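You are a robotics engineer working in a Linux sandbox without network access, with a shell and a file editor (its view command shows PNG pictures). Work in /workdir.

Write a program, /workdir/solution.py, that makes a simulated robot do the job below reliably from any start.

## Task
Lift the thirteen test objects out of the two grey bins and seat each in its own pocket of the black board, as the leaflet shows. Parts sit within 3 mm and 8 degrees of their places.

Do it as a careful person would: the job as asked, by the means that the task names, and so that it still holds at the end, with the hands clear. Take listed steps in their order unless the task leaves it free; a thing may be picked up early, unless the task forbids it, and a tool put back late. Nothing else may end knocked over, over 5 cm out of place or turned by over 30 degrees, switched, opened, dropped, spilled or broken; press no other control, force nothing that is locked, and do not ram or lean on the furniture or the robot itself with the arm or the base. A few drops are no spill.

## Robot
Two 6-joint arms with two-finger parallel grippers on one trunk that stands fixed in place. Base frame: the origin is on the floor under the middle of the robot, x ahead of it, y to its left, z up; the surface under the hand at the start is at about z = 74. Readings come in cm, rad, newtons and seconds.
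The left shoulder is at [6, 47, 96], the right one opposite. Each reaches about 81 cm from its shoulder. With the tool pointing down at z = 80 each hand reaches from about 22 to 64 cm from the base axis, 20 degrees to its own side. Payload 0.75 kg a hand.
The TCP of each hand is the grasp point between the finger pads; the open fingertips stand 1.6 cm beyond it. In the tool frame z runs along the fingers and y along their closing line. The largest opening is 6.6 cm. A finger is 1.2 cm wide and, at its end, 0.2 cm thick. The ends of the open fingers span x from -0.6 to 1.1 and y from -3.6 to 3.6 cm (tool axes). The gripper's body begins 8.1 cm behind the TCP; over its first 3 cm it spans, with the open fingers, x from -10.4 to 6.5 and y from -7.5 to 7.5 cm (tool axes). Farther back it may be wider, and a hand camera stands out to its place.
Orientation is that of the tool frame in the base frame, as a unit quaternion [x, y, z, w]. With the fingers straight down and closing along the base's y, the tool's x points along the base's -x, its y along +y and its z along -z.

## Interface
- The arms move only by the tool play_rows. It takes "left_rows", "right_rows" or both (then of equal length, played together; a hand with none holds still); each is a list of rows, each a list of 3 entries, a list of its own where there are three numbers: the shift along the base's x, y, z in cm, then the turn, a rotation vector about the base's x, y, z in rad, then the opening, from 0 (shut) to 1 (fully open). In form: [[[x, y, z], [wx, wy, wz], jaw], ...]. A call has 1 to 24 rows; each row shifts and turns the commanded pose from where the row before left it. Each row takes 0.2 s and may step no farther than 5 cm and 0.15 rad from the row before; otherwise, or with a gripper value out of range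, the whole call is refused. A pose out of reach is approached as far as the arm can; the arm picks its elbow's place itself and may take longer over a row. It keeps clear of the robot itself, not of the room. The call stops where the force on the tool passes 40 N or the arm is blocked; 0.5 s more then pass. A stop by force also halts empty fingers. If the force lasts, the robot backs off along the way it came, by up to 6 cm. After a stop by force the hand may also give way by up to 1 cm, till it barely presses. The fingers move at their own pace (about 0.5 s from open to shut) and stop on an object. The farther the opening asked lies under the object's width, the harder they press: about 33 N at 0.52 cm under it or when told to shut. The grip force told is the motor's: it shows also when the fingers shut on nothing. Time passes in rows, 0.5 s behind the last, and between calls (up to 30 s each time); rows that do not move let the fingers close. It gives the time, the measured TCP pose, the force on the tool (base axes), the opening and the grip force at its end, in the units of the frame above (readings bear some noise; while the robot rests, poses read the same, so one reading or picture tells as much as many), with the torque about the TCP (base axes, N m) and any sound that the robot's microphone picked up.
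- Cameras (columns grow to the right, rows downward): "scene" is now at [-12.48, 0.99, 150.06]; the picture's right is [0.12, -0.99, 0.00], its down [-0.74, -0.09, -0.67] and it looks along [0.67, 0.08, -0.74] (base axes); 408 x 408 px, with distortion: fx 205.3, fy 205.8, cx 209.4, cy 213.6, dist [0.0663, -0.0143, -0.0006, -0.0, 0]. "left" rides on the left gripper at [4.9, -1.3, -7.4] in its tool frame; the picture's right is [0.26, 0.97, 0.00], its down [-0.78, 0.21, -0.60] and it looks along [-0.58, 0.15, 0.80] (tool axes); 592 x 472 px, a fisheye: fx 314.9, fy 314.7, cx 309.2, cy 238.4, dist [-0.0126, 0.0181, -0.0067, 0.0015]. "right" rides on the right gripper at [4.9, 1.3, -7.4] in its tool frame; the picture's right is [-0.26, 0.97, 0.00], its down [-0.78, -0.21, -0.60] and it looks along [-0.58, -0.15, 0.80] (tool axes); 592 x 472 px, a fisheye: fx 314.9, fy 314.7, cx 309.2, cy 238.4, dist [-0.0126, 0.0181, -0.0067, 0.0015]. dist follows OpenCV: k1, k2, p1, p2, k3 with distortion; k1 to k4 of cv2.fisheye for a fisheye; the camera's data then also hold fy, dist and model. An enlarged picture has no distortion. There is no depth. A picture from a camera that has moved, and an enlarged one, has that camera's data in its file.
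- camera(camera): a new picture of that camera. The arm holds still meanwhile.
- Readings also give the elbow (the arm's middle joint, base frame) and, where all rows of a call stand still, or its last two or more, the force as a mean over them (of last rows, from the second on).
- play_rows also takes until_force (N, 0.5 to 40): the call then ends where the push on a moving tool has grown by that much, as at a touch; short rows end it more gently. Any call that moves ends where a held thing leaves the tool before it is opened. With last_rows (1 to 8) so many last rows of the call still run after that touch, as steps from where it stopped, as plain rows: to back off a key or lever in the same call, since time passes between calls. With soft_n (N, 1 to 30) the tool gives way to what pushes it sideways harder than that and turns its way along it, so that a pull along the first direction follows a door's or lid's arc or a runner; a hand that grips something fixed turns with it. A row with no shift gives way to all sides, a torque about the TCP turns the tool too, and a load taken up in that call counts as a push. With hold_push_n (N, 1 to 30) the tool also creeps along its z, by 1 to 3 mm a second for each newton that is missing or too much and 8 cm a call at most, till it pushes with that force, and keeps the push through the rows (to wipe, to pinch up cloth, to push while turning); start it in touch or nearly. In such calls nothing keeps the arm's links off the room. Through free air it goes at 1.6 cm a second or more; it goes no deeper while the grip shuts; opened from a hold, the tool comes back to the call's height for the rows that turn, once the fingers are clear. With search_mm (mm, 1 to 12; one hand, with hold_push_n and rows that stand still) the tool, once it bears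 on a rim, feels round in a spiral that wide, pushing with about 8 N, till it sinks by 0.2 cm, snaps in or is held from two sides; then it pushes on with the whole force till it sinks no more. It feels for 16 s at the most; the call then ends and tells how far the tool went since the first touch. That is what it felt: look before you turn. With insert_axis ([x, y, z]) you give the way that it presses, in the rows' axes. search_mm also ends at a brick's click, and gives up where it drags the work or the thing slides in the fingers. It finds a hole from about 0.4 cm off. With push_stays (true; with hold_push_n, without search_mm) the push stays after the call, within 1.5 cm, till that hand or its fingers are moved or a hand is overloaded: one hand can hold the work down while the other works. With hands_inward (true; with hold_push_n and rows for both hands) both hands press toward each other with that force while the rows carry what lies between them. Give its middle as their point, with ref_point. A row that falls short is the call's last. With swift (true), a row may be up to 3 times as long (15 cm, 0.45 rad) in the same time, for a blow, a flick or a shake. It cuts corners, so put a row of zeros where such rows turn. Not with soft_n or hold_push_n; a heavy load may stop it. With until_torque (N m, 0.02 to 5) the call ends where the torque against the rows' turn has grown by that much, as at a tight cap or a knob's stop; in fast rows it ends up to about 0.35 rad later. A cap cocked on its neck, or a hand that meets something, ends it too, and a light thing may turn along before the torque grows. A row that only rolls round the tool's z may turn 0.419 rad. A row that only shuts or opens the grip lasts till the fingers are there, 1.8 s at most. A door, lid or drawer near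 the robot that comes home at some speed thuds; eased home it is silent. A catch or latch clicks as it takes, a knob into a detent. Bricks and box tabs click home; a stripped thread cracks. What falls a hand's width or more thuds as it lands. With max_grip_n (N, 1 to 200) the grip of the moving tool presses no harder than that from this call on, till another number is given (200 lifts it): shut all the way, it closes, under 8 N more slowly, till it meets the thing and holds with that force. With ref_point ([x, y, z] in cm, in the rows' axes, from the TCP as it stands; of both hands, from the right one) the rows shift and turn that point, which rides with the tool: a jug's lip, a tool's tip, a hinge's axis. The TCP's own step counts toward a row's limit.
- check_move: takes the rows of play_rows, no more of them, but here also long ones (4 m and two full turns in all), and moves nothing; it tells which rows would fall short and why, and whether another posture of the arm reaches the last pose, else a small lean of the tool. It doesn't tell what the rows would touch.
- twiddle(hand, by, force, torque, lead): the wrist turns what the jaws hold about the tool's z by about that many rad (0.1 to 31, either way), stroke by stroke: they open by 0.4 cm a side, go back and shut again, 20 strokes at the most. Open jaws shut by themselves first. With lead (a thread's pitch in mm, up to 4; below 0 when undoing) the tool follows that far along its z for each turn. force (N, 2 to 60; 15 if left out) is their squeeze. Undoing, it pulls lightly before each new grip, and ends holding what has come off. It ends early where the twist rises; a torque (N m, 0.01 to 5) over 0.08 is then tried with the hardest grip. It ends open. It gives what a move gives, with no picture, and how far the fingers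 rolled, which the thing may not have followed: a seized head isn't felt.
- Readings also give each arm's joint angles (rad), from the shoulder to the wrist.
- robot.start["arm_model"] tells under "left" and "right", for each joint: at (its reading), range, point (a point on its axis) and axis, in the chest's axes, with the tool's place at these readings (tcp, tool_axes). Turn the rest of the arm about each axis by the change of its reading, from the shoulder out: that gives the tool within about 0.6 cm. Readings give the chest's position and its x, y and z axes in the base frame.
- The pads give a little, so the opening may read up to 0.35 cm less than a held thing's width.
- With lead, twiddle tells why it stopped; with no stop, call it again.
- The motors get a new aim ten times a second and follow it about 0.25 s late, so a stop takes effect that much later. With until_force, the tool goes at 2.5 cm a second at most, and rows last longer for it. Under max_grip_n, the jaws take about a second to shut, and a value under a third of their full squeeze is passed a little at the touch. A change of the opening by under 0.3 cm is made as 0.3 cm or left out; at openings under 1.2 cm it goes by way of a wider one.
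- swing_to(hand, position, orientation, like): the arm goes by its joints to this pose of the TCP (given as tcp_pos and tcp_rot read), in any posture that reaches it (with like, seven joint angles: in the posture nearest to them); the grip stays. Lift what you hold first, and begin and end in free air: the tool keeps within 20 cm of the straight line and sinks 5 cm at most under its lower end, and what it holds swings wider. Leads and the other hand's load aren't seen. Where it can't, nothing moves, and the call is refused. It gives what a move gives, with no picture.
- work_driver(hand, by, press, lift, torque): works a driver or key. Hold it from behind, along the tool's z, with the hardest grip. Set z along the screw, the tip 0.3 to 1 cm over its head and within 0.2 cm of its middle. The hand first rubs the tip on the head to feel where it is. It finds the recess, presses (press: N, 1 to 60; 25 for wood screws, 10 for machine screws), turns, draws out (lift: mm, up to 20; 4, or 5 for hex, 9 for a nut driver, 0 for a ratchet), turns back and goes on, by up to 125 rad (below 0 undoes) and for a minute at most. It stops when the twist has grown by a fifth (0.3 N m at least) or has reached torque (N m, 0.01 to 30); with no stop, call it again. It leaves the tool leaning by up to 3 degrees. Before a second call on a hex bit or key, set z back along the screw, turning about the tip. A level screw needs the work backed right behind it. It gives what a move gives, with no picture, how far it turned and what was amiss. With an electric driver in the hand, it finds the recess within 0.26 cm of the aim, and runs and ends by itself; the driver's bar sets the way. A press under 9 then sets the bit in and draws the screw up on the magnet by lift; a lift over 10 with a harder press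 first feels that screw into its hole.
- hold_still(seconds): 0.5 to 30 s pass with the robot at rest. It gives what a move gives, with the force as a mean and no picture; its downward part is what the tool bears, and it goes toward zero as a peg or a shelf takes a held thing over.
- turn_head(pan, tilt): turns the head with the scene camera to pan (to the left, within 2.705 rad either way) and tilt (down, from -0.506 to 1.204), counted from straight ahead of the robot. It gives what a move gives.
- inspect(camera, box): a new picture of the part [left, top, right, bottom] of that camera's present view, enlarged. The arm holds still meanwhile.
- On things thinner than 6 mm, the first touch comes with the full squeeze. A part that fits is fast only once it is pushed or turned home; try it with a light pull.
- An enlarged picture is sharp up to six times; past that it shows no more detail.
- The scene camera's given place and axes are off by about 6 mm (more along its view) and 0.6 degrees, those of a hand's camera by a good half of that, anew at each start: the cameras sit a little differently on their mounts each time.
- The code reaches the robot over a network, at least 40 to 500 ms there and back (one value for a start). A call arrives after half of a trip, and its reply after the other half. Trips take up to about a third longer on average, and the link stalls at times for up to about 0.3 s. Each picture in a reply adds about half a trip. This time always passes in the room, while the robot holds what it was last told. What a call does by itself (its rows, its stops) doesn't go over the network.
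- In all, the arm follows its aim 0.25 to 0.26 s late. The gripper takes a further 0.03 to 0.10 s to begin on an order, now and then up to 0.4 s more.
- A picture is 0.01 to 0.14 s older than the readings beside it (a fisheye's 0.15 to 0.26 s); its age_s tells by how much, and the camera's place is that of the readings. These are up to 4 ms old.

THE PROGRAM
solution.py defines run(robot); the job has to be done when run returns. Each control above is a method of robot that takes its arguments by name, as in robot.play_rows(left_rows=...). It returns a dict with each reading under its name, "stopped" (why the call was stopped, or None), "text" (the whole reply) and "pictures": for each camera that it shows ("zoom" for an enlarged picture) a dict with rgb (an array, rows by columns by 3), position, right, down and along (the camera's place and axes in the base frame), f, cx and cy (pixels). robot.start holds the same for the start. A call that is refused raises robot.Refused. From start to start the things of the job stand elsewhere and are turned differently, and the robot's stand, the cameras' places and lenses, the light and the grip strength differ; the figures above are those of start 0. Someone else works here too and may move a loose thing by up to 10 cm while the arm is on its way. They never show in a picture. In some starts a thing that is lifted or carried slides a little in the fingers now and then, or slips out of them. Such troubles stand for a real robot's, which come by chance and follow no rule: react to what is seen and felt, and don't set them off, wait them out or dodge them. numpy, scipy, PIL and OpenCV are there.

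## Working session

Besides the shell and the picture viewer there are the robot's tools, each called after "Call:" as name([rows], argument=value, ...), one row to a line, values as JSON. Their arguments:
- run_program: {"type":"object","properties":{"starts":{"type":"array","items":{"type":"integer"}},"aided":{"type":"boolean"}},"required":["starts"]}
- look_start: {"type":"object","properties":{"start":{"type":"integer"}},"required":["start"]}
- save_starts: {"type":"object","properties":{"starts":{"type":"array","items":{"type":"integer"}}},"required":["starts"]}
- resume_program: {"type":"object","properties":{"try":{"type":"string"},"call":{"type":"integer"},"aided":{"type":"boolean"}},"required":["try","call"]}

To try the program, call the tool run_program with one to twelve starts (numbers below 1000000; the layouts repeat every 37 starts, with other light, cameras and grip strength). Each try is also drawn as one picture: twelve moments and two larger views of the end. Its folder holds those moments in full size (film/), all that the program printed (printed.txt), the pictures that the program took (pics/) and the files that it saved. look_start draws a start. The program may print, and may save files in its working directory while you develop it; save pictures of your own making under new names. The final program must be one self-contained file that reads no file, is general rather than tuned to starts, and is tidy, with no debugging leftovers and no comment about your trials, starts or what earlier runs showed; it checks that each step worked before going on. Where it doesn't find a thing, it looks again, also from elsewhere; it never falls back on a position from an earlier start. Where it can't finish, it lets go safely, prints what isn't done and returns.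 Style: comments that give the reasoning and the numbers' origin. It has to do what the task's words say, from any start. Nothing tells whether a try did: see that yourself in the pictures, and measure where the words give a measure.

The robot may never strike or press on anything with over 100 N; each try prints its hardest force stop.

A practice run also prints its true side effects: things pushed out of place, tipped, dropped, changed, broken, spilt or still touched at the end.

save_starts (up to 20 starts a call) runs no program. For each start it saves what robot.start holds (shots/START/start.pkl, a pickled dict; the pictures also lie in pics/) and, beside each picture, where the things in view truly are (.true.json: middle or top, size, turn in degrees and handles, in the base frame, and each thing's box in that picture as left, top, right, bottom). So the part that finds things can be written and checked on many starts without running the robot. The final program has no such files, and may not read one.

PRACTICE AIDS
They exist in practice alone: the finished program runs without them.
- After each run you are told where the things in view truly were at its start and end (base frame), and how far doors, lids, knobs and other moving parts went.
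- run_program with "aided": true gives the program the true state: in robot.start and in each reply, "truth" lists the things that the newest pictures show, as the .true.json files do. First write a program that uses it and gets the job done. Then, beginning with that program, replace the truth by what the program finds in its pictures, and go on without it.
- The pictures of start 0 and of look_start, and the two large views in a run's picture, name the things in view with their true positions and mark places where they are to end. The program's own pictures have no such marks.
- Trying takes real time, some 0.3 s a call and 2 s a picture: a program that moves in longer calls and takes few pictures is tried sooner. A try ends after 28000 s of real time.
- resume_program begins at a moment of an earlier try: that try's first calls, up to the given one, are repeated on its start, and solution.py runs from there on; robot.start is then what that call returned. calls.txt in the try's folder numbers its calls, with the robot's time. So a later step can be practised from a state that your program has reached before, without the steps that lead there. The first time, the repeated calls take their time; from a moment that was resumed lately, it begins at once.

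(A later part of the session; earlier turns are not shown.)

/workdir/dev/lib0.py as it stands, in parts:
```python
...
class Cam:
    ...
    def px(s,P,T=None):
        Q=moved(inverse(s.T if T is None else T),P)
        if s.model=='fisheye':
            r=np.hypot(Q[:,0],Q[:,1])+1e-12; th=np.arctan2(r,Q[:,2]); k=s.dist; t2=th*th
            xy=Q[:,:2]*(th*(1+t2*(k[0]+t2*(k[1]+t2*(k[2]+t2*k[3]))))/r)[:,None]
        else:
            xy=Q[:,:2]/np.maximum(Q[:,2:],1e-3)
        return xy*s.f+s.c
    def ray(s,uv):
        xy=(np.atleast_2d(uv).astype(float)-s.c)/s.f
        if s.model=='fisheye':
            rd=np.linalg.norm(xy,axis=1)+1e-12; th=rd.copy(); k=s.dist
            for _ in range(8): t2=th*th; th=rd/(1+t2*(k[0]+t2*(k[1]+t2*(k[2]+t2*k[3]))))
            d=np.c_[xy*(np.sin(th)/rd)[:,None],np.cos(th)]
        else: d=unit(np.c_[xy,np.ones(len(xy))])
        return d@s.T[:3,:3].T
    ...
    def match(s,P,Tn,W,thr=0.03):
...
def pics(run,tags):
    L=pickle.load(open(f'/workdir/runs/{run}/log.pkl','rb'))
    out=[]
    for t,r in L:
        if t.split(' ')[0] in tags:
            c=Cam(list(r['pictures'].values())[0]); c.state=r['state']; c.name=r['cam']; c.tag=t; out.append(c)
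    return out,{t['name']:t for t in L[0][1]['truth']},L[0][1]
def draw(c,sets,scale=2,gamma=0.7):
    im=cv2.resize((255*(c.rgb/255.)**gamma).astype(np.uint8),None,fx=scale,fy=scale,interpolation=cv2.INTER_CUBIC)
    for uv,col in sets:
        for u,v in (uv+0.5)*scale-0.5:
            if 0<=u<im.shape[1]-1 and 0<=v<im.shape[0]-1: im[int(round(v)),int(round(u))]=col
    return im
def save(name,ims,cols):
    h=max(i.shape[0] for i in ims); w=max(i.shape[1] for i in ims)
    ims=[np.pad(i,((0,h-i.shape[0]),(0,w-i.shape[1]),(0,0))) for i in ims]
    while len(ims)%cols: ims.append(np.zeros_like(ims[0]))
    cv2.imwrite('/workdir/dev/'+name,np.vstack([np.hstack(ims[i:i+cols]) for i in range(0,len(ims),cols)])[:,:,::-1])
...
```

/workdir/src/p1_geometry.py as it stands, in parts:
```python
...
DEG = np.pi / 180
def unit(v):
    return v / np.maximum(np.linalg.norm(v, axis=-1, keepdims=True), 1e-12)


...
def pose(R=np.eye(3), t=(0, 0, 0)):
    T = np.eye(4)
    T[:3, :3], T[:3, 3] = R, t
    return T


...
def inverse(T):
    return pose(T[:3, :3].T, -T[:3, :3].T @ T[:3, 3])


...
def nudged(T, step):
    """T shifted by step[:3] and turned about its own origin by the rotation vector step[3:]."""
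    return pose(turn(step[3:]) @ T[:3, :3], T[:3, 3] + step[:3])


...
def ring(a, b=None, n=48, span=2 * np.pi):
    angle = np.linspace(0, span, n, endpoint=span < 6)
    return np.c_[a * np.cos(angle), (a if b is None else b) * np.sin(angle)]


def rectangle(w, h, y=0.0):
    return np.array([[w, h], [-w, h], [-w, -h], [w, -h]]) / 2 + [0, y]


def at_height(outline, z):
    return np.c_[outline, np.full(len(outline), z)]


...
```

Call:
run_program(starts=[0,1,2])

```text
start 0: the program ran to its end; ended at 78 s after 65 calls; force stops 0; side effects: none; picture: runs/006_start0/film.png
truly, at the start (base frame, cm): cross block middle [62.7, -32.3, 76.0], turned 93.0 degrees; small skittle middle [45.6, 45.3, 77.6], turned 164.0 degrees; triangle block middle [64.1, -21.2, 76.0], turned 180.0 degrees; oval block middle [53.4, 43.7, 75.9], turned -172.0 degrees; test cube middle [56.1, -35.3, 76.0], turned 142.0 degrees; wooden spool middle [48.5, -28.6, 76.6], turned 90.0 degrees; t-shaped block middle [62.2, 35.2, 76.0], turned -95.0 degrees; wooden ball middle [49.0, 37.3, 76.5], turned -70.0 degrees; test bar middle [57.0, -19.5, 75.9], turned 9.0 degrees; steel cylinder middle [55.8, 29.9, 76.8], turned -102.0 degrees; half-round block middle [49.0, 28.0, 76.0], turned 168.0 degrees; hexagon block middle [62.2, 45.6, 76.1], turned 20.0 degrees; rubber slab middle [52.6, -23.7, 75.8], turned -7.0 degrees
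truly, at the end (base frame, cm): cross block middle [62.7, -32.3, 76.0], turned 93.0 degrees; small skittle middle [45.6, 45.3, 77.6], turned 164.0 degrees; triangle block middle [64.1, -21.2, 76.0], turned 180.0 degrees; oval block middle [53.4, 43.7, 75.9], turned -172.0 degrees; test cube middle [56.1, -35.3, 76.0], turned 142.0 degrees; wooden spool middle [48.5, -28.6, 76.6], turned 90.0 degrees; t-shaped block middle [62.2, 35.2, 76.0], turned -95.0 degrees; wooden ball middle [49.0, 37.3, 76.5], turned -70.0 degrees; test bar middle [57.0, -19.5, 75.9], turned 9.0 degrees; steel cylinder middle [55.8, 29.9, 76.8], turned -102.0 degrees; half-round block middle [49.0, 28.0, 76.0], turned 168.0 degrees; hexagon block middle [62.2, 45.6, 76.1], turned 20.0 degrees; rubber slab middle [52.6, -23.7, 75.8], turned -7.0 degrees; leaflet middle [79.1, 0.9, 87.3], turned -90.0 degrees; sticky notes middle [83.5, -40.0, 74.5], turned -78.0 degrees
go left t 2.1 cmd [52. 18. 90.] err [-0.17  0.33  0.11] rot [-0.22  0.14  0.15] F [-5.6, 3.3, 2.6] w 6.6 None []
go right t 4.6 cmd [ 52. -18.  90.] err [-0.09  0.14  0.44] rot [ 0.82  0.56 -0.1 ] F [1.6, 0.6, 4.7] w 6.6 None []

start 1: the program ran to its end; ended at 67 s after 65 calls; force stops 0; side effects: none; picture: runs/006_start1/film.png
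truly, at the start (base frame, cm): cross block middle [61.9, -32.0, 76.0], turned -63.0 degrees; small skittle middle [53.3, 28.4, 77.6], turned 1.0 degrees; triangle block middle [49.9, -28.9, 76.0], turned -117.0 degrees; oval block middle [46.3, 33.0, 75.9], turned -34.0 degrees; test cube middle [60.4, -22.3, 76.0], turned -25.0 degrees; wooden spool middle [51.7, -37.3, 76.6], turned 78.0 degrees; t-shaped block middle [52.9, 34.5, 76.0], turned -90.0 degrees; wooden ball middle [65.9, 45.5, 76.5], turned -158.0 degrees; test bar middle [49.7, -22.5, 75.9], turned -19.0 degrees; steel cylinder middle [58.0, 37.9, 76.8], turned 66.0 degrees; half-round block middle [57.0, 44.2, 76.0], turned -69.0 degrees; hexagon block middle [48.7, 44.7, 76.1], turned 31.0 degrees; rubber slab middle [55.3, -27.6, 75.8], turned -88.0 degrees
truly, at the end (base frame, cm): cross block middle [61.9, -32.0, 76.0], turned -63.0 degrees; small skittle middle [53.3, 28.4, 77.6], turned 1.0 degrees; triangle block middle [49.9, -28.9, 76.0], turned -117.0 degrees; oval block middle [46.3, 33.0, 75.9], turned -34.0 degrees; test cube middle [60.4, -22.3, 76.0], turned -25.0 degrees; wooden spool middle [51.7, -37.3, 76.6], turned 78.0 degrees; t-shaped block middle [52.9, 34.5, 76.0], turned -90.0 degrees; wooden ball middle [65.9, 45.5, 76.5], turned -158.0 degrees; test bar middle [49.7, -22.5, 75.9], turned -19.0 degrees; steel cylinder middle [58.0, 37.9, 76.8], turned 66.0 degrees; half-round block middle [57.0, 44.2, 76.0], turned -69.0 degrees; hexagon block middle [48.7, 44.7, 76.1], turned 31.0 degrees; rubber slab middle [55.3, -27.6, 75.8], turned -88.0 degrees; leaflet middle [80.3, -2.8, 87.3], turned -87.0 degrees; sticky notes middle [83.5, -40.0, 74.5], turned -78.0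 degrees
go left t 2.0 cmd [52. 18. 90.] err [-0.2   0.47 -0.35] rot [-0.09  0.9  -0.52] F [-10.5, 5.9, 0.2] w 6.59 None []
go right t 4.4 cmd [ 52. -18.  90.] err [-0.04 -0.3   0.45] rot [0.59 0.21 0.33] F [0.4, 0.7, 3.5] w 6.59 None []

start 2: the program ran to its end; ended at 73 s after 65 calls; force stops 0; side effects: none; picture: runs/006_start2/film.png
truly, at the start (base frame, cm): cross block middle [60.4, -37.4, 76.0], turned 39.0 degrees; small skittle middle [52.3, 22.9, 77.6], turned 101.0 degrees; triangle block middle [47.3, -33.9, 76.0], turned -130.0 degrees; oval block middle [57.4, 38.3, 75.9], turned 84.0 degrees; test cube middle [62.1, -25.5, 76.0], turned -164.0 degrees; wooden spool middle [46.4, -43.0, 76.6], turned 134.0 degrees; t-shaped block middle [47.1, 41.1, 76.0], turned 71.0 degrees; wooden ball middle [50.8, 33.7, 76.5], turned 150.0 degrees; test bar middle [55.4, -29.6, 75.9], turned 85.0 degrees; steel cylinder middle [45.1, 34.5, 76.8], turned -78.0 degrees; half-round block middle [45.7, 26.3, 76.0], turned -110.0 degrees; hexagon block middle [61.2, 27.7, 76.1], turned -17.0 degrees; rubber slab middle [53.5, -40.7, 75.8], turned 55.0 degrees
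truly, at the end (base frame, cm): cross block middle [60.4, -37.4, 76.0], turned 39.0 degrees; small skittle middle [52.3, 22.9, 77.6], turned 101.0 degrees; triangle block middle [47.3, -33.9, 76.0], turned -130.0 degrees; oval block middle [57.4, 38.3, 75.9], turned 84.0 degrees; test cube middle [62.1, -25.5, 76.0], turned -164.0 degrees; wooden spool middle [46.4, -43.0, 76.6], turned 134.0 degrees; t-shaped block middle [47.1, 41.1, 76.0], turned 71.0 degrees; wooden ball middle [50.8, 33.7, 76.5], turned 150.0 degrees; test bar middle [55.4, -29.6, 75.9], turned 85.0 degrees; steel cylinder middle [45.1, 34.5, 76.8], turned -78.0 degrees; half-round block middle [45.7, 26.3, 76.0], turned -110.0 degrees; hexagon block middle [61.2, 27.7, 76.1], turned -17.0 degrees; rubber slab middle [53.5, -40.7, 75.8], turned 55.0 degrees; leaflet middle [79.8, -4.4, 87.3], turned -84.0 degrees; sticky notes middle [83.5, -45.0, 74.5], turned -78.0 degrees
go left t 2.1 cmd [52. 18. 90.] err [-0.09  0.1   0.4 ] rot [-0.55  0.22  0.05] F [0.8, -1.5, 4.1] w 6.61 None []
go right t 5.1 cmd [ 52. -18.  90.] err [-0.58 -0.56 -0.32] rot [0.1  1.56 0.05] F [-10.2, -6.9, 0.4] w 6.61 None []
```

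```bash
cd /workdir/dev; ls ../runs; cat > k2.py <<'EOF'
from lib0 import *
from k1 import fk
import glob
im=np.full((900,1500,3),255,np.uint8)
cols=[(255,0,0),(0,150,0),(0,0,255),(200,120,0),(150,0,150),(0,150,150)]
i=0
for f in sorted(glob.glob('../runs/*/fr.pkl')):
    out=pickle.load(open(f,'rb'))
    for h in('left','right'):
        C=np.array([o[0][h] for o in out]); Q=np.array([np.delete(o[1][h+'_joint angles'],2) for o in out]); E=(C-Q)*1000
        up=E[34:40].mean(0); dn=E[18:24].mean(0); print(f[8:18],h,'band',((up-dn)/2).round(1),'bias',((up+dn)/2).round(1),'dt',round(out[5][1]['time']-out[4][1]['time'],1))
        for j in range(6):
            x0,y0=(j%3)*500,(j//3)*450+225
            pts=np.c_[x0+10+np.arange(len(E))*7,y0-(E[:,j]-(up+dn)[j]/2)*7].astype(np.int32)
            cv2.polylines(im,[pts],False,cols[i],1,cv2.LINE_AA)
            for v in(-20,-10,0,10,20): cv2.line(im,(x0+10,y0-v*7),(x0+480,y0-v*7),(200,200,200))
            for k in (8,24,40,46,53,58): cv2.line(im,(x0+10+k*7,y0-200),(x0+10+k*7,y0+200),(220,220,220))
        i+=1
cv2.imwrite('a.png',im)
EOF
python3 k2.py
```

```text
002_start1
003_start0
004_start0
005_start0
006_start0
006_start1
006_start2
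006_start0 left band [  3.8  16.7 -11.1   1.2   5.    3.5] bias [  4.5  -6.8 -10.4 -15.3   3.8  13.8] dt 1.1
006_start0 right band [ 2.8 15.9 -7.9  3.3  2.5  0.6] bias [  7.   -5.3  -1.4 -32.7 -13.4  30. ] dt 1.1
006_start1 left band [ 2.8 14.8 -8.2  4.   2.4  0.1] bias [  5.3  -9.8  -4.8 -22.2  -5.   22.4] dt 0.9
006_start1 right band [ 2.8 15.1 -8.4  3.3  4.3  0.7] bias [  6.   -4.2 -10.2 -28.1  -4.5  27.3] dt 0.9
006_start2 left band [ 2.8 15.5 -9.9  1.2  5.7  1.9] bias [  6.   -7.3  -7.2 -26.   -2.   26.5] dt 1.0
006_start2 right band [ 2.8 14.8 -8.2  3.3  2.4  0.8] bias [  9.8  -8.8  -5.1 -33.2  -8.   32.8] dt 1.0
```

View /workdir/dev/a.png

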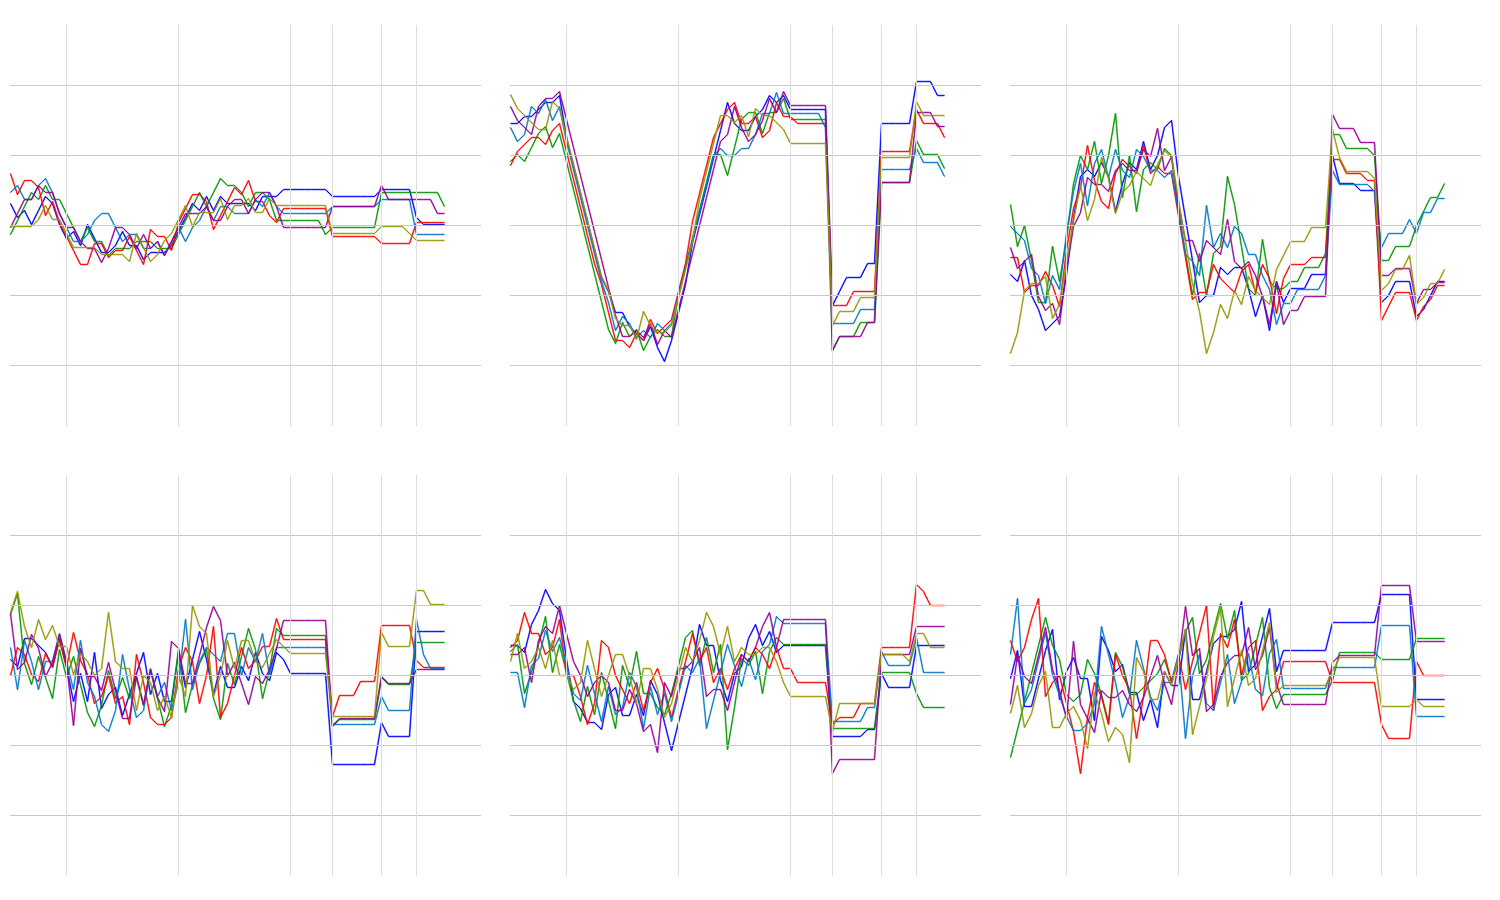

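```bash
cd /workdir
cd dev; cat > f1.py <<'EOF'
from lib0 import *
np.set_printoptions(linewidth=200,suppress=True,precision=2)
cs,TR,st=pics('005_start0',['grip'])
Ts=pickle.load(open('scene0.pkl','rb'))
def tool(c): return pose(Rotation.from_quat(c.state['right_tcp_rot']).as_matrix(),c.state['right_tcp_pos'])
def hit(c,uv,axis,val):
    c.T=inverse(tool(c))@Ts; uv=(np.array(uv,float)+0.5)*408/560-0.5; d=c.ray(uv); o=c.T[:3,3]
    return o+d*((np.array(val)-o[axis])/d[:,axis])[:,None]
c=cs[3]; c.T=inverse(tool(c))@Ts; print('eye',c.T[:3,3]); s=np.sign(c.T[1,3])
pts=np.array([(65,800),(60,843),(283,761),(312,733),(340,723),(365,735),(380,768),(432,771),(283,970),(305,979),(330,968),(345,950),(400,952)])-[0,560]
print(hit(c,pts,1,s*np.array([3.5,3.5,5.6,5.9,6,6,6,6,5.8,6,6,6,6])))
print('cam cube',hit(c,np.array([(526,580),(467,616),(469,652),(495,690),(553,660),(553,626)])-[0,560],1,1.3))
print('body',hit(cs[4],np.array([(822,755),(815,785),(780,920),(758,892),(757,922),(798,930),(870,928),(857,1018),(793,1100),(748,1070),(750,1057),(815,980),(890,812),(905,757),(937,735),(885,880),(953,900)])-[560,560],1,s*np.array([2,7.5,2,1,1,1,1,2,2,2,2,2,2,2,2,2,2])))
c=cs[0]
print('front',hit(c,[(104,134),(104,141),(200,90),(290,46),(340,33),(380,29),(425,33),(485,38),(395,140),(465,141),(63,411),(63,417),(200,505),(260,538),(330,553),(380,558),(330,465),(385,472)],0,[0.8,-0.4,1.3,2,2.8,3,2.2,2.2,-3,-2.2,-.4,0.8,1.4,2,2.6,2.2,-3,-2.2]))
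print('cube',hit(c,[(455,210),(509,201),(533,250),(505,303),(452,305),(426,269)],0,5.5))
print('rail',hit(cs[1],np.array([(794,71),(856,76),(761,453),(712,445)])-[560,0],0,[2.2,2.2,2.2,2.2]))
EOF
python3 f1.py
```

```text
eye [ -0.97 -51.12  -7.5 ]
[[ 0.5  -3.5   2.11]
 [-0.49 -3.5   2.08]
 [ 1.66 -5.6  -3.25]
 [ 2.25 -5.9  -3.8 ]
 [ 2.49 -6.   -4.37]
 [ 2.29 -6.   -4.96]
 [ 1.66 -6.   -5.43]
 [ 1.69 -6.   -6.56]
 [-2.76 -5.8  -4.19]
 [-2.9  -6.   -4.75]
 [-2.59 -6.   -5.26]
 [-2.17 -6.   -5.51]
 [-2.08 -6.   -6.74]]
cam cube [[ 6.47  1.3  -7.61]
 [ 5.62  1.3  -6.42]
 [ 4.85  1.3  -6.66]
 [ 4.05  1.3  -7.48]
 [ 4.8   1.3  -8.68]
 [ 5.53  1.3  -8.49]]
body [[  2.95  -2.    -9.12]
 [  1.52  -7.5   -8.95]
 [ -3.51  -2.    -9.08]
 [ -2.51  -1.    -7.91]
 [ -3.76  -1.    -8.17]
 [ -3.88  -1.    -9.96]
 [ -3.44  -1.   -12.84]
 [ -7.13  -2.   -13.24]
 [-11.15  -2.   -11.56]
 [-10.12  -2.    -9.3 ]
 [ -9.52  -2.    -9.25]
 [ -5.78  -2.   -11.13]
 [  1.09  -2.   -12.25]
 [  3.1   -2.   -12.24]
 [  3.95  -2.   -13.17]
 [ -1.47  -2.   -12.79]
 [ -1.94  -2.   -15.55]]
front [[ 0.8   3.15  2.22]
 [-0.4   3.09  2.42]
 [ 1.3   4.29 -0.11]
 [ 2.    5.32 -2.18]
 [ 2.8   5.57 -3.36]
 [ 3.    5.69 -4.26]
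 [ 2.2   5.8  -5.25]
 [ 2.2   5.8  -6.62]
 [-3.    4.06 -4.88]
 [-2.2   4.12 -6.67]
 [-0.4  -3.69  2.28]
 [ 0.8  -3.79  2.02]
 [ 1.4  -5.45 -2.23]
 [ 2.   -5.99 -4.04]
 [ 2.6  -6.03 -5.93]
 [ 2.2  -5.99 -7.19]
 [-3.   -4.2  -5.17]
 [-2.2  -4.13 -6.72]]
cube [[ 5.5   1.97 -6.94]
 [ 5.5   2.26 -8.04]
 [ 5.5   1.35 -8.81]
 [ 5.5   0.22 -8.52]
 [ 5.5   0.04 -7.39]
 [ 5.5   0.71 -6.63]]
rail [[ 2.2   7.26 -6.76]
 [ 2.2   7.25 -9.11]
 [ 2.2  -7.42 -9.41]
 [ 2.2  -7.44 -7.22]]
```

```bash
cd /workdir/dev; cat > f2.py <<'EOF'
from lib0 import *
np.set_printoptions(linewidth=200,suppress=True,precision=2)
def tool(s,h): return pose(Rotation.from_quat(s[h+'_tcp_rot']).as_matrix(),s[h+'_tcp_pos'])
a,_,_=pics('005_start0',['finger']); b,_,_=pics('004_start0',['finger'])
groups={(0,'right'):a,(0,'left'):b}
M={'left':[],'right':[]}
for s in range(12):
    d=pickle.load(open(f'../shots/{s}/start.pkl','rb'))
    for h in M:
        c=Cam(d['pictures'][h]); c.state=d; c.name=h; groups.setdefault((s,h),[]).append(c); M[h].append(inverse(tool(d,h))@c.T0)
for h in M:
    A=np.array(M[h]); print(h,A[:,:3,3].mean(0),A[:,:3,3].std(0),A[:,:3,:3].mean(0).T.round(4).tolist(),A[:,:3,:3].std(0).max())
    M[h]=pose(Rotation.from_matrix(A[:,:3,:3]).mean().as_matrix(),A[:,:3,3].mean(0))
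for g in groups.values():
    for c in g: c.c=c.c-0.45
p0=dict(zt=1.5,xa=0.75,xb=-0.3,yi=0.03,ki=0.12,yo=0.22,ko=0.48,ka=0.215,kb=0.36)
def lines(p,w):
    L=[]
    for s in(1,-1):
        def V(x,y,d): return [x,s*(w/2+y),p['zt']-d]
        L+=[(V(p['xa'],p['yo'],0),V(p['xa']+p['ka']*3.5,p['yo']+p['ko']*3.5,3.5)),(V(p['xa'],p['yi'],0),V(p['xb'],p['yi'],0)),(V(p['xb'],p['yi'],0),V(p['xb']-p['kb']*5.5,p['yi']+p['ki']*5.5,5.5)),(V(p['xa'],p['yi'],0),V(p['xa']+p['ka']*4.5,p['yi']+p['ki']*4.5,4.5)),(V(p['xa'],p['yi'],0),V(p['xa'],p['yo'],0))]
    return np.array(L)
def samp(p,c):
    L=lines(p,c.state[c.name+'_width']); n=[20,8,20,12,3]*2
    s=np.concatenate([(np.arange(k)+.5)/k for k in n]); i=np.repeat(np.arange(10),n)
    return L[i,0]+(L[i,1]-L[i,0])*s[:,None],unit(L[i,1]-L[i,0]),i
p=dict(p0); X={k:np.zeros(6) for k in groups}; keys=list(p)
for W in (22,16,10,6,4,3,2):
    obs=[]
    for k,g in groups.items():
        for c in g:
            c.T=nudged(M[c.name],X[k]); P,T,i=samp(p,c); m,n,ok=c.match(P,T,W); w=c.state[c.name+'_width']
            near=(i<5)==(c.name=='right')
            if w<4: ok&=~(near&np.isin(i%5,(1,2,3)))
            if w<1: ok&=i%5==0
            if W>6: ok&=i%5<3
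            obs.append((k,c,ok,m[ok],n[ok]))
    def f(x):
        q=dict(zip(keys,x)); Y=dict(zip(groups,x[len(keys):].reshape(-1,6)))
        r=np.concatenate([((c.px(samp(q,c)[0][ok],nudged(M[c.name],Y[k]))-m)*n).sum(1) for k,c,ok,m,n in obs]); fs=W/4
        return np.r_[np.sign(r)*np.sqrt(fs*fs*np.log1p((r/fs)**2))/fs*0.5,(x[len(keys):].reshape(-1,6)/[.2,.2,.2,.005,.005,.005]).ravel(),(x[:len(keys)]-[p0[k] for k in keys])/0.3]
    r=least_squares(f,np.r_[[p[k] for k in keys],np.concatenate(list(X.values()))],max_nfev=5,x_scale='jac')
    p=dict(zip(keys,r.x)); X=dict(zip(groups,r.x[len(keys):].reshape(-1,6)))
    print(W,np.median(np.abs(r.fun)).round(3),{k:round(float(v),3) for k,v in p.items()})
A=np.array(list(X.values())); print(A.mean(0),A[:,:3].std(0),A[:,3:].std(0)/DEG); print(X[0,'right'],X[0,'left'])
pickle.dump((p,M,X),open('finger.pkl','wb'))
ims=[]
for c in (a[4],a[1],a[2],b[0]):
    c.T=nudged(M[c.name],X[0,c.name]); ims.append(draw(c,[(c.px(samp(p,c)[0]),(255,0,0))],scale=1.2,gamma=0.5))
for im in ims: im[:]=np.where((cv2.dilate(((im==(255,0,0)).all(2)).astype(np.uint8),np.ones((2,2)))>0)[...,None],(255,0,0),im)
save('a.png',ims,2)
EOF
time python3 f2.py
```

```text
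left [ 4.84 -1.28 -7.26] [0.04 0.03 0.07] [[0.2562, 0.9666, -0.0], [-0.7755, 0.2055, -0.5969], [-0.577, 0.153, 0.8023]] 0.0011140949262811186
right [ 4.84  1.3  -7.36] [0.07 0.07 0.02] [[-0.2565, 0.9665, -0.0001], [-0.7752, -0.2059, -0.5972], [-0.5772, -0.1531, 0.8021]] 0.0012246822280609663
22 0.102 {'zt': 1.437, 'xa': 0.914, 'xb': -0.052, 'yi': -0.085, 'ki': 0.093, 'yo': 0.26, 'ko': 0.427, 'ka': 0.205, 'kb': 0.344}
16 0.083 {'zt': 1.467, 'xa': 0.899, 'xb': -0.038, 'yi': -0.095, 'ki': 0.096, 'yo': 0.232, 'ko': 0.427, 'ka': 0.203, 'kb': 0.351}
10 0.074 {'zt': 1.553, 'xa': 0.876, 'xb': -0.082, 'yi': -0.063, 'ki': 0.096, 'yo': 0.186, 'ko': 0.423, 'ka': 0.204, 'kb': 0.352}
6 0.091 {'zt': 1.626, 'xa': 0.873, 'xb': -0.126, 'yi': -0.033, 'ki': 0.095, 'yo': 0.117, 'ko': 0.446, 'ka': 0.196, 'kb': 0.349}
4 0.099 {'zt': 1.671, 'xa': 0.852, 'xb': -0.146, 'yi': -0.019, 'ki': 0.094, 'yo': 0.131, 'ko': 0.444, 'ka': 0.198, 'kb': 0.347}
3 0.11 {'zt': 1.698, 'xa': 0.837, 'xb': -0.16, 'yi': -0.009, 'ki': 0.093, 'yo': 0.147, 'ko': 0.441, 'ka': 0.199, 'kb': 0.346}
2 0.131 {'zt': 1.732, 'xa': 0.82, 'xb': -0.176, 'yi': 0.002, 'ki': 0.092, 'yo': 0.169, 'ko': 0.438, 'ka': 0.2, 'kb': 0.344}
[-0.    0.04 -0.   -0.    0.   -0.  ] [0.23 0.21 0.33] [0.18 0.12 0.15]
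[-0.15  0.05 -0.14 -0.   -0.    0.  ] [-0.    0.06 -0.1   0.    0.    0.  ]
real	0m29.676s
user	0m36.013s
sys	0m0.380s
```

View /workdir/dev/a.png

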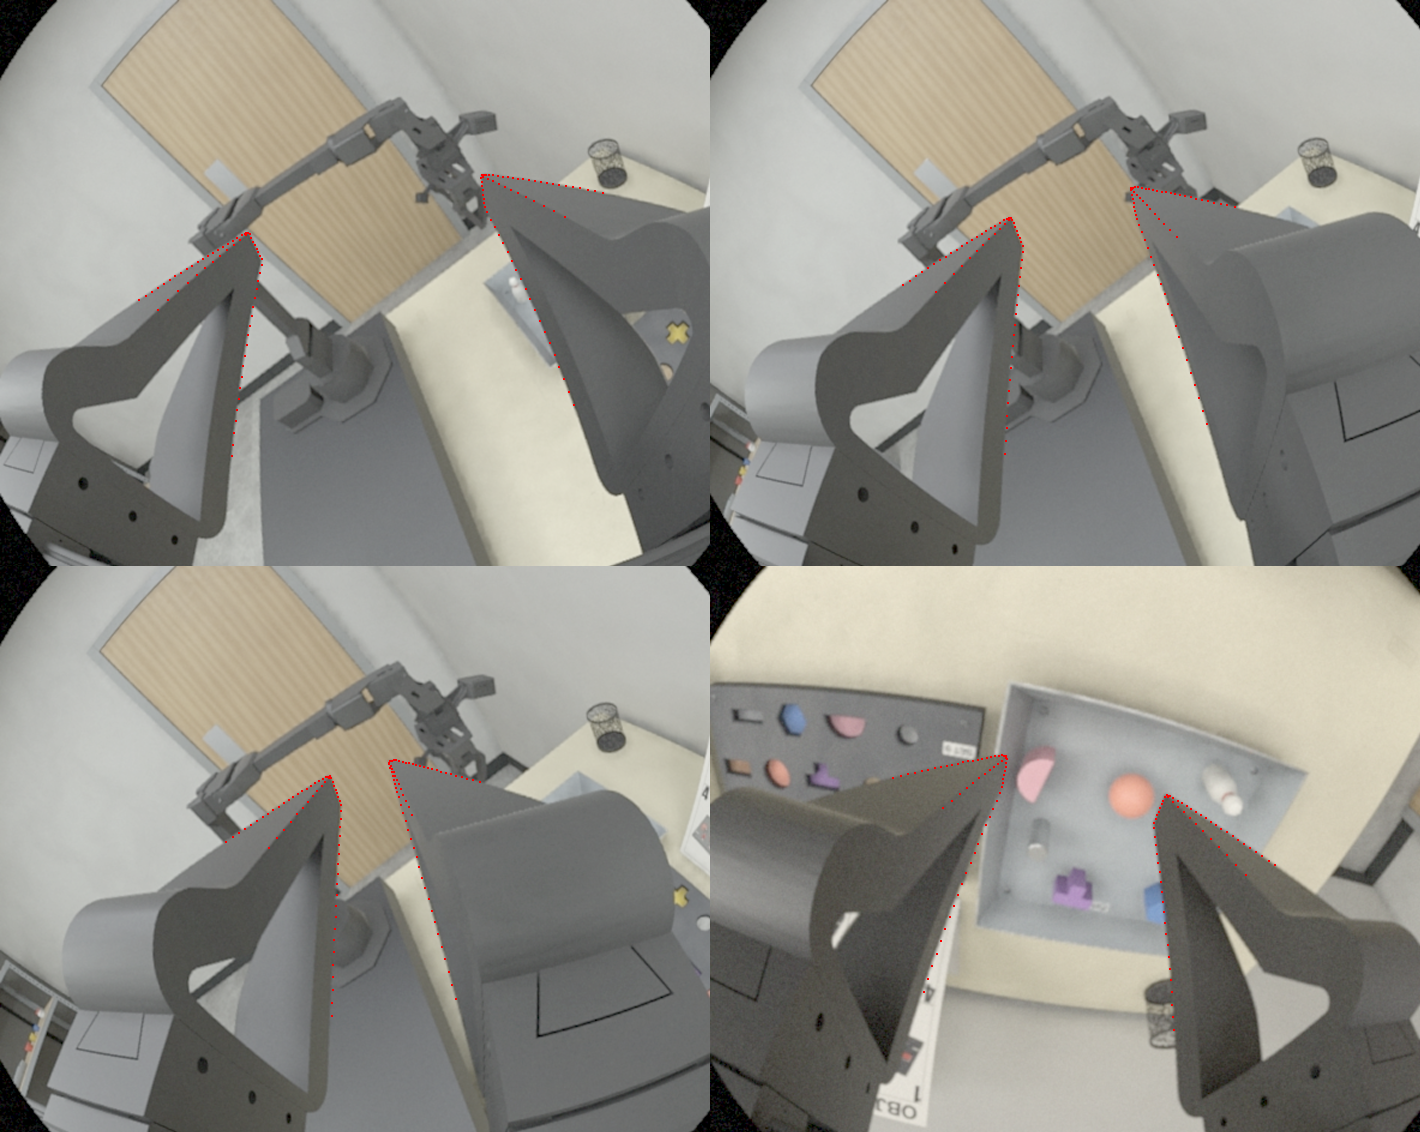

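```bash
cd /workdir/dev; sed -i "s/p0=dict(zt=1.5,xa=0.75,xb=-0.3,yi=0.03,ki=0.12,yo=0.22,ko=0.48,ka=0.215,kb=0.36)/p0=dict(zt=1.7,xa=0.82,xb=-0.18,yi=0.0,ki=0.092,yo=0.17,ko=0.438,ka=0.2,kb=0.344)/; s/(22,16,10,6,4,3,2)/(22,16,10,8,8,6,6,4,4,3,3,2)/; s/max_nfev=5/max_nfev=10/" f2.py; python3 f2.py | tail -5
cat > m4.py <<'EOF'
from lib0 import *
np.set_printoptions(linewidth=200,suppress=True,precision=2)
groups,sc=pickle.load(open('bins0.pkl','rb'))
# rim: outer edge where the table is behind it, inner edge elsewhere
p0=dict(z=78.4,hx=14.4,hy=13.95,t=0.2,fx=12.45,fy=11.9,xl=55.05,yl=38.5,xr=55.05,yr=-28.55)
def geo(p,side):
    c=np.array([p['x'+side],p['y'+side]])
    return [at_height(rectangle(2*p['hx'],2*p['hy'])+c,p['z']),at_height(rectangle(2*p['hx']-2*p['t'],2*p['hy']-2*p['t'])+c,p['z']),at_height(rectangle(2*p['fx'],2*p['fy'])+c,74.4)]
def samp(p,side):
    s=(np.arange(50)+.5)/50; P=[];T=[]
    for l in geo(p,side):
        for i in range(4): a,b=l[i],l[(i+1)%4]; P.append(a+(b-a)*s[:,None]); T.append(np.tile(unit(b-a),(50,1)))
    return np.vstack(P),np.vstack(T)
views=[(sc[0],'l'),(sc[1],'r')]+[(c,g[0].name[0]) for g in groups for c in g]
p=dict(p0); keys=list(p)
def fingermask(full):
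    m=np.zeros((472,592),np.uint8)
    if full.name=='right': polys=[[(205,185),(225,215),(195,472),(0,472),(0,285),(45,280)],[(395,138),(592,160),(592,472),(500,472),(395,180)]]
    else: polys=[[(218,143),(218,185),(115,430),(0,472),(0,165)],[(405,190),(540,275),(592,275),(592,472),(420,472),(390,225)]]
    for q in polys: cv2.fillPoly(m,[np.int32(q)],1)
    return m
for W in (4,3,3,2,2):
    obs=[]
    for c,s in views:
        P,T=samp(p,s); m,n,ok=c.match(P,T,W if c.model=='fisheye' or c.name=='scene' else 2*W); ok&=(P-c.T[:3,3])@c.T[:3,2]>3
        if c.model=='fisheye': uv=np.clip(c.px(P).round().astype(int),0,[591,471]); ok&=fingermask(c)[uv[:,1],uv[:,0]]==0
        if c.model=='fisheye' or c.name=='scene': ok[200:400]=False
        obs.append((c,s,ok,m[ok],n[ok]))
    f=lambda x:np.concatenate([((c.px(samp(dict(zip(keys,x)),s)[0][ok])-m)*n).sum(1) for c,s,ok,m,n in obs])
    r=least_squares(f,[p[k] for k in keys],loss='cauchy',f_scale=1); p=dict(zip(keys,r.x)); print(np.median(np.abs(r.fun)).round(2),{k:round(float(v),2) for k,v in p.items()})
def turned(prof,C,eye):
    prof=np.array(prof); out=[]; d=eye-C; rho=np.hypot(*d[:2]); ph=np.arctan2(d[1],d[0])
    for a,b in zip(prof[:-1],prof[1:]):
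        t=unit(b-a); n=np.array([t[1],-t[0]])
        for s in np.linspace(0,1,8):
            r,z=a+(b-a)*s
            if abs(n[0])>1e-6:
                cs=(r-n[1]*(d[2]-z)/n[0])/rho
                if abs(cs)<1: out+=[C+[r*np.cos(ph+k*np.arccos(cs)),r*np.sin(ph+k*np.arccos(cs)),z] for k in(1,-1)]
    return np.array(out)
sk=[(0,0),(1.2,0),(1.35,0.15),(1.35,2.4),(1.2,3.2),(0.6,4.4),(0.6,4.7),(0.9,5.3),(0.9,5.8),(0.5,6.4),(0,6.4)]
sp=[(0,0),(1.7,0),(1.7,1.2),(1.0,1.6),(1.0,2.8),(1.7,3.2),(1.7,4.4),(0,4.4)]
ims=[]
for prof,C,cams in((sk,[45.6,45.3,74.4],[sc[0],groups[1][1]]),(sp,[48.5,-28.6,74.4],[sc[1],groups[4][2]])):
    C=np.array(C)
    for c in cams:
        P=np.vstack([turned(prof,C,c.T[:3,3])]+[C+at_height(ring(r),z) for r,z in prof[1:-1] if prof is sp or z in(0,4.4,4.7,6.4)])
        k=7 if c.name=='scene' else 1.3; uv=c.px(P); m=((uv.min(0)+uv.max(0))/2*k).astype(int)
        im=draw(c,[(uv,(255,0,0))],scale=k,gamma=0.8); im=np.pad(im,((300,300),(300,300),(0,0))); ims.append(im[m[1]+30:m[1]+570,m[0]+100:m[0]+500])
save('a.png',ims,4)
EOF
python3 m4.py
```

```text
3 0.108 {'zt': 1.704, 'xa': 0.841, 'xb': -0.157, 'yi': -0.009, 'ki': 0.093, 'yo': 0.147, 'ko': 0.442, 'ka': 0.199, 'kb': 0.346}
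3 0.106 {'zt': 1.707, 'xa': 0.839, 'xb': -0.158, 'yi': -0.007, 'ki': 0.093, 'yo': 0.149, 'ko': 0.441, 'ka': 0.199, 'kb': 0.346}
2 0.13 {'zt': 1.738, 'xa': 0.823, 'xb': -0.174, 'yi': 0.003, 'ki': 0.092, 'yo': 0.171, 'ko': 0.438, 'ka': 0.2, 'kb': 0.344}
[-0.    0.04 -0.   -0.    0.   -0.  ] [0.23 0.21 0.33] [0.18 0.12 0.15]
[-0.15  0.05 -0.14 -0.   -0.    0.  ] [ 0.    0.06 -0.1   0.    0.    0.  ]
0.94 {'z': 78.47, 'hx': 14.28, 'hy': 13.96, 't': 0.28, 'fx': 12.41, 'fy': 11.93, 'xl': 55.07, 'yl': 38.5, 'xr': 55.02, 'yr': -28.51}
0.72 {'z': 78.46, 'hx': 14.23, 'hy': 13.99, 't': 0.28, 'fx': 12.42, 'fy': 11.94, 'xl': 55.08, 'yl': 38.5, 'xr': 55.01, 'yr': -28.5}
0.71 {'z': 78.44, 'hx': 14.2, 'hy': 14.0, 't': 0.28, 'fx': 12.42, 'fy': 11.94, 'xl': 55.08, 'yl': 38.5, 'xr': 55.01, 'yr': -28.5}
0.54 {'z': 78.43, 'hx': 14.19, 'hy': 14.01, 't': 0.28, 'fx': 12.42, 'fy': 11.94, 'xl': 55.08, 'yl': 38.5, 'xr': 55.0, 'yr': -28.51}
0.52 {'z': 78.42, 'hx': 14.19, 'hy': 14.02, 't': 0.29, 'fx': 12.42, 'fy': 11.94, 'xl': 55.08, 'yl': 38.5, 'xr': 55.01, 'yr': -28.51}
```

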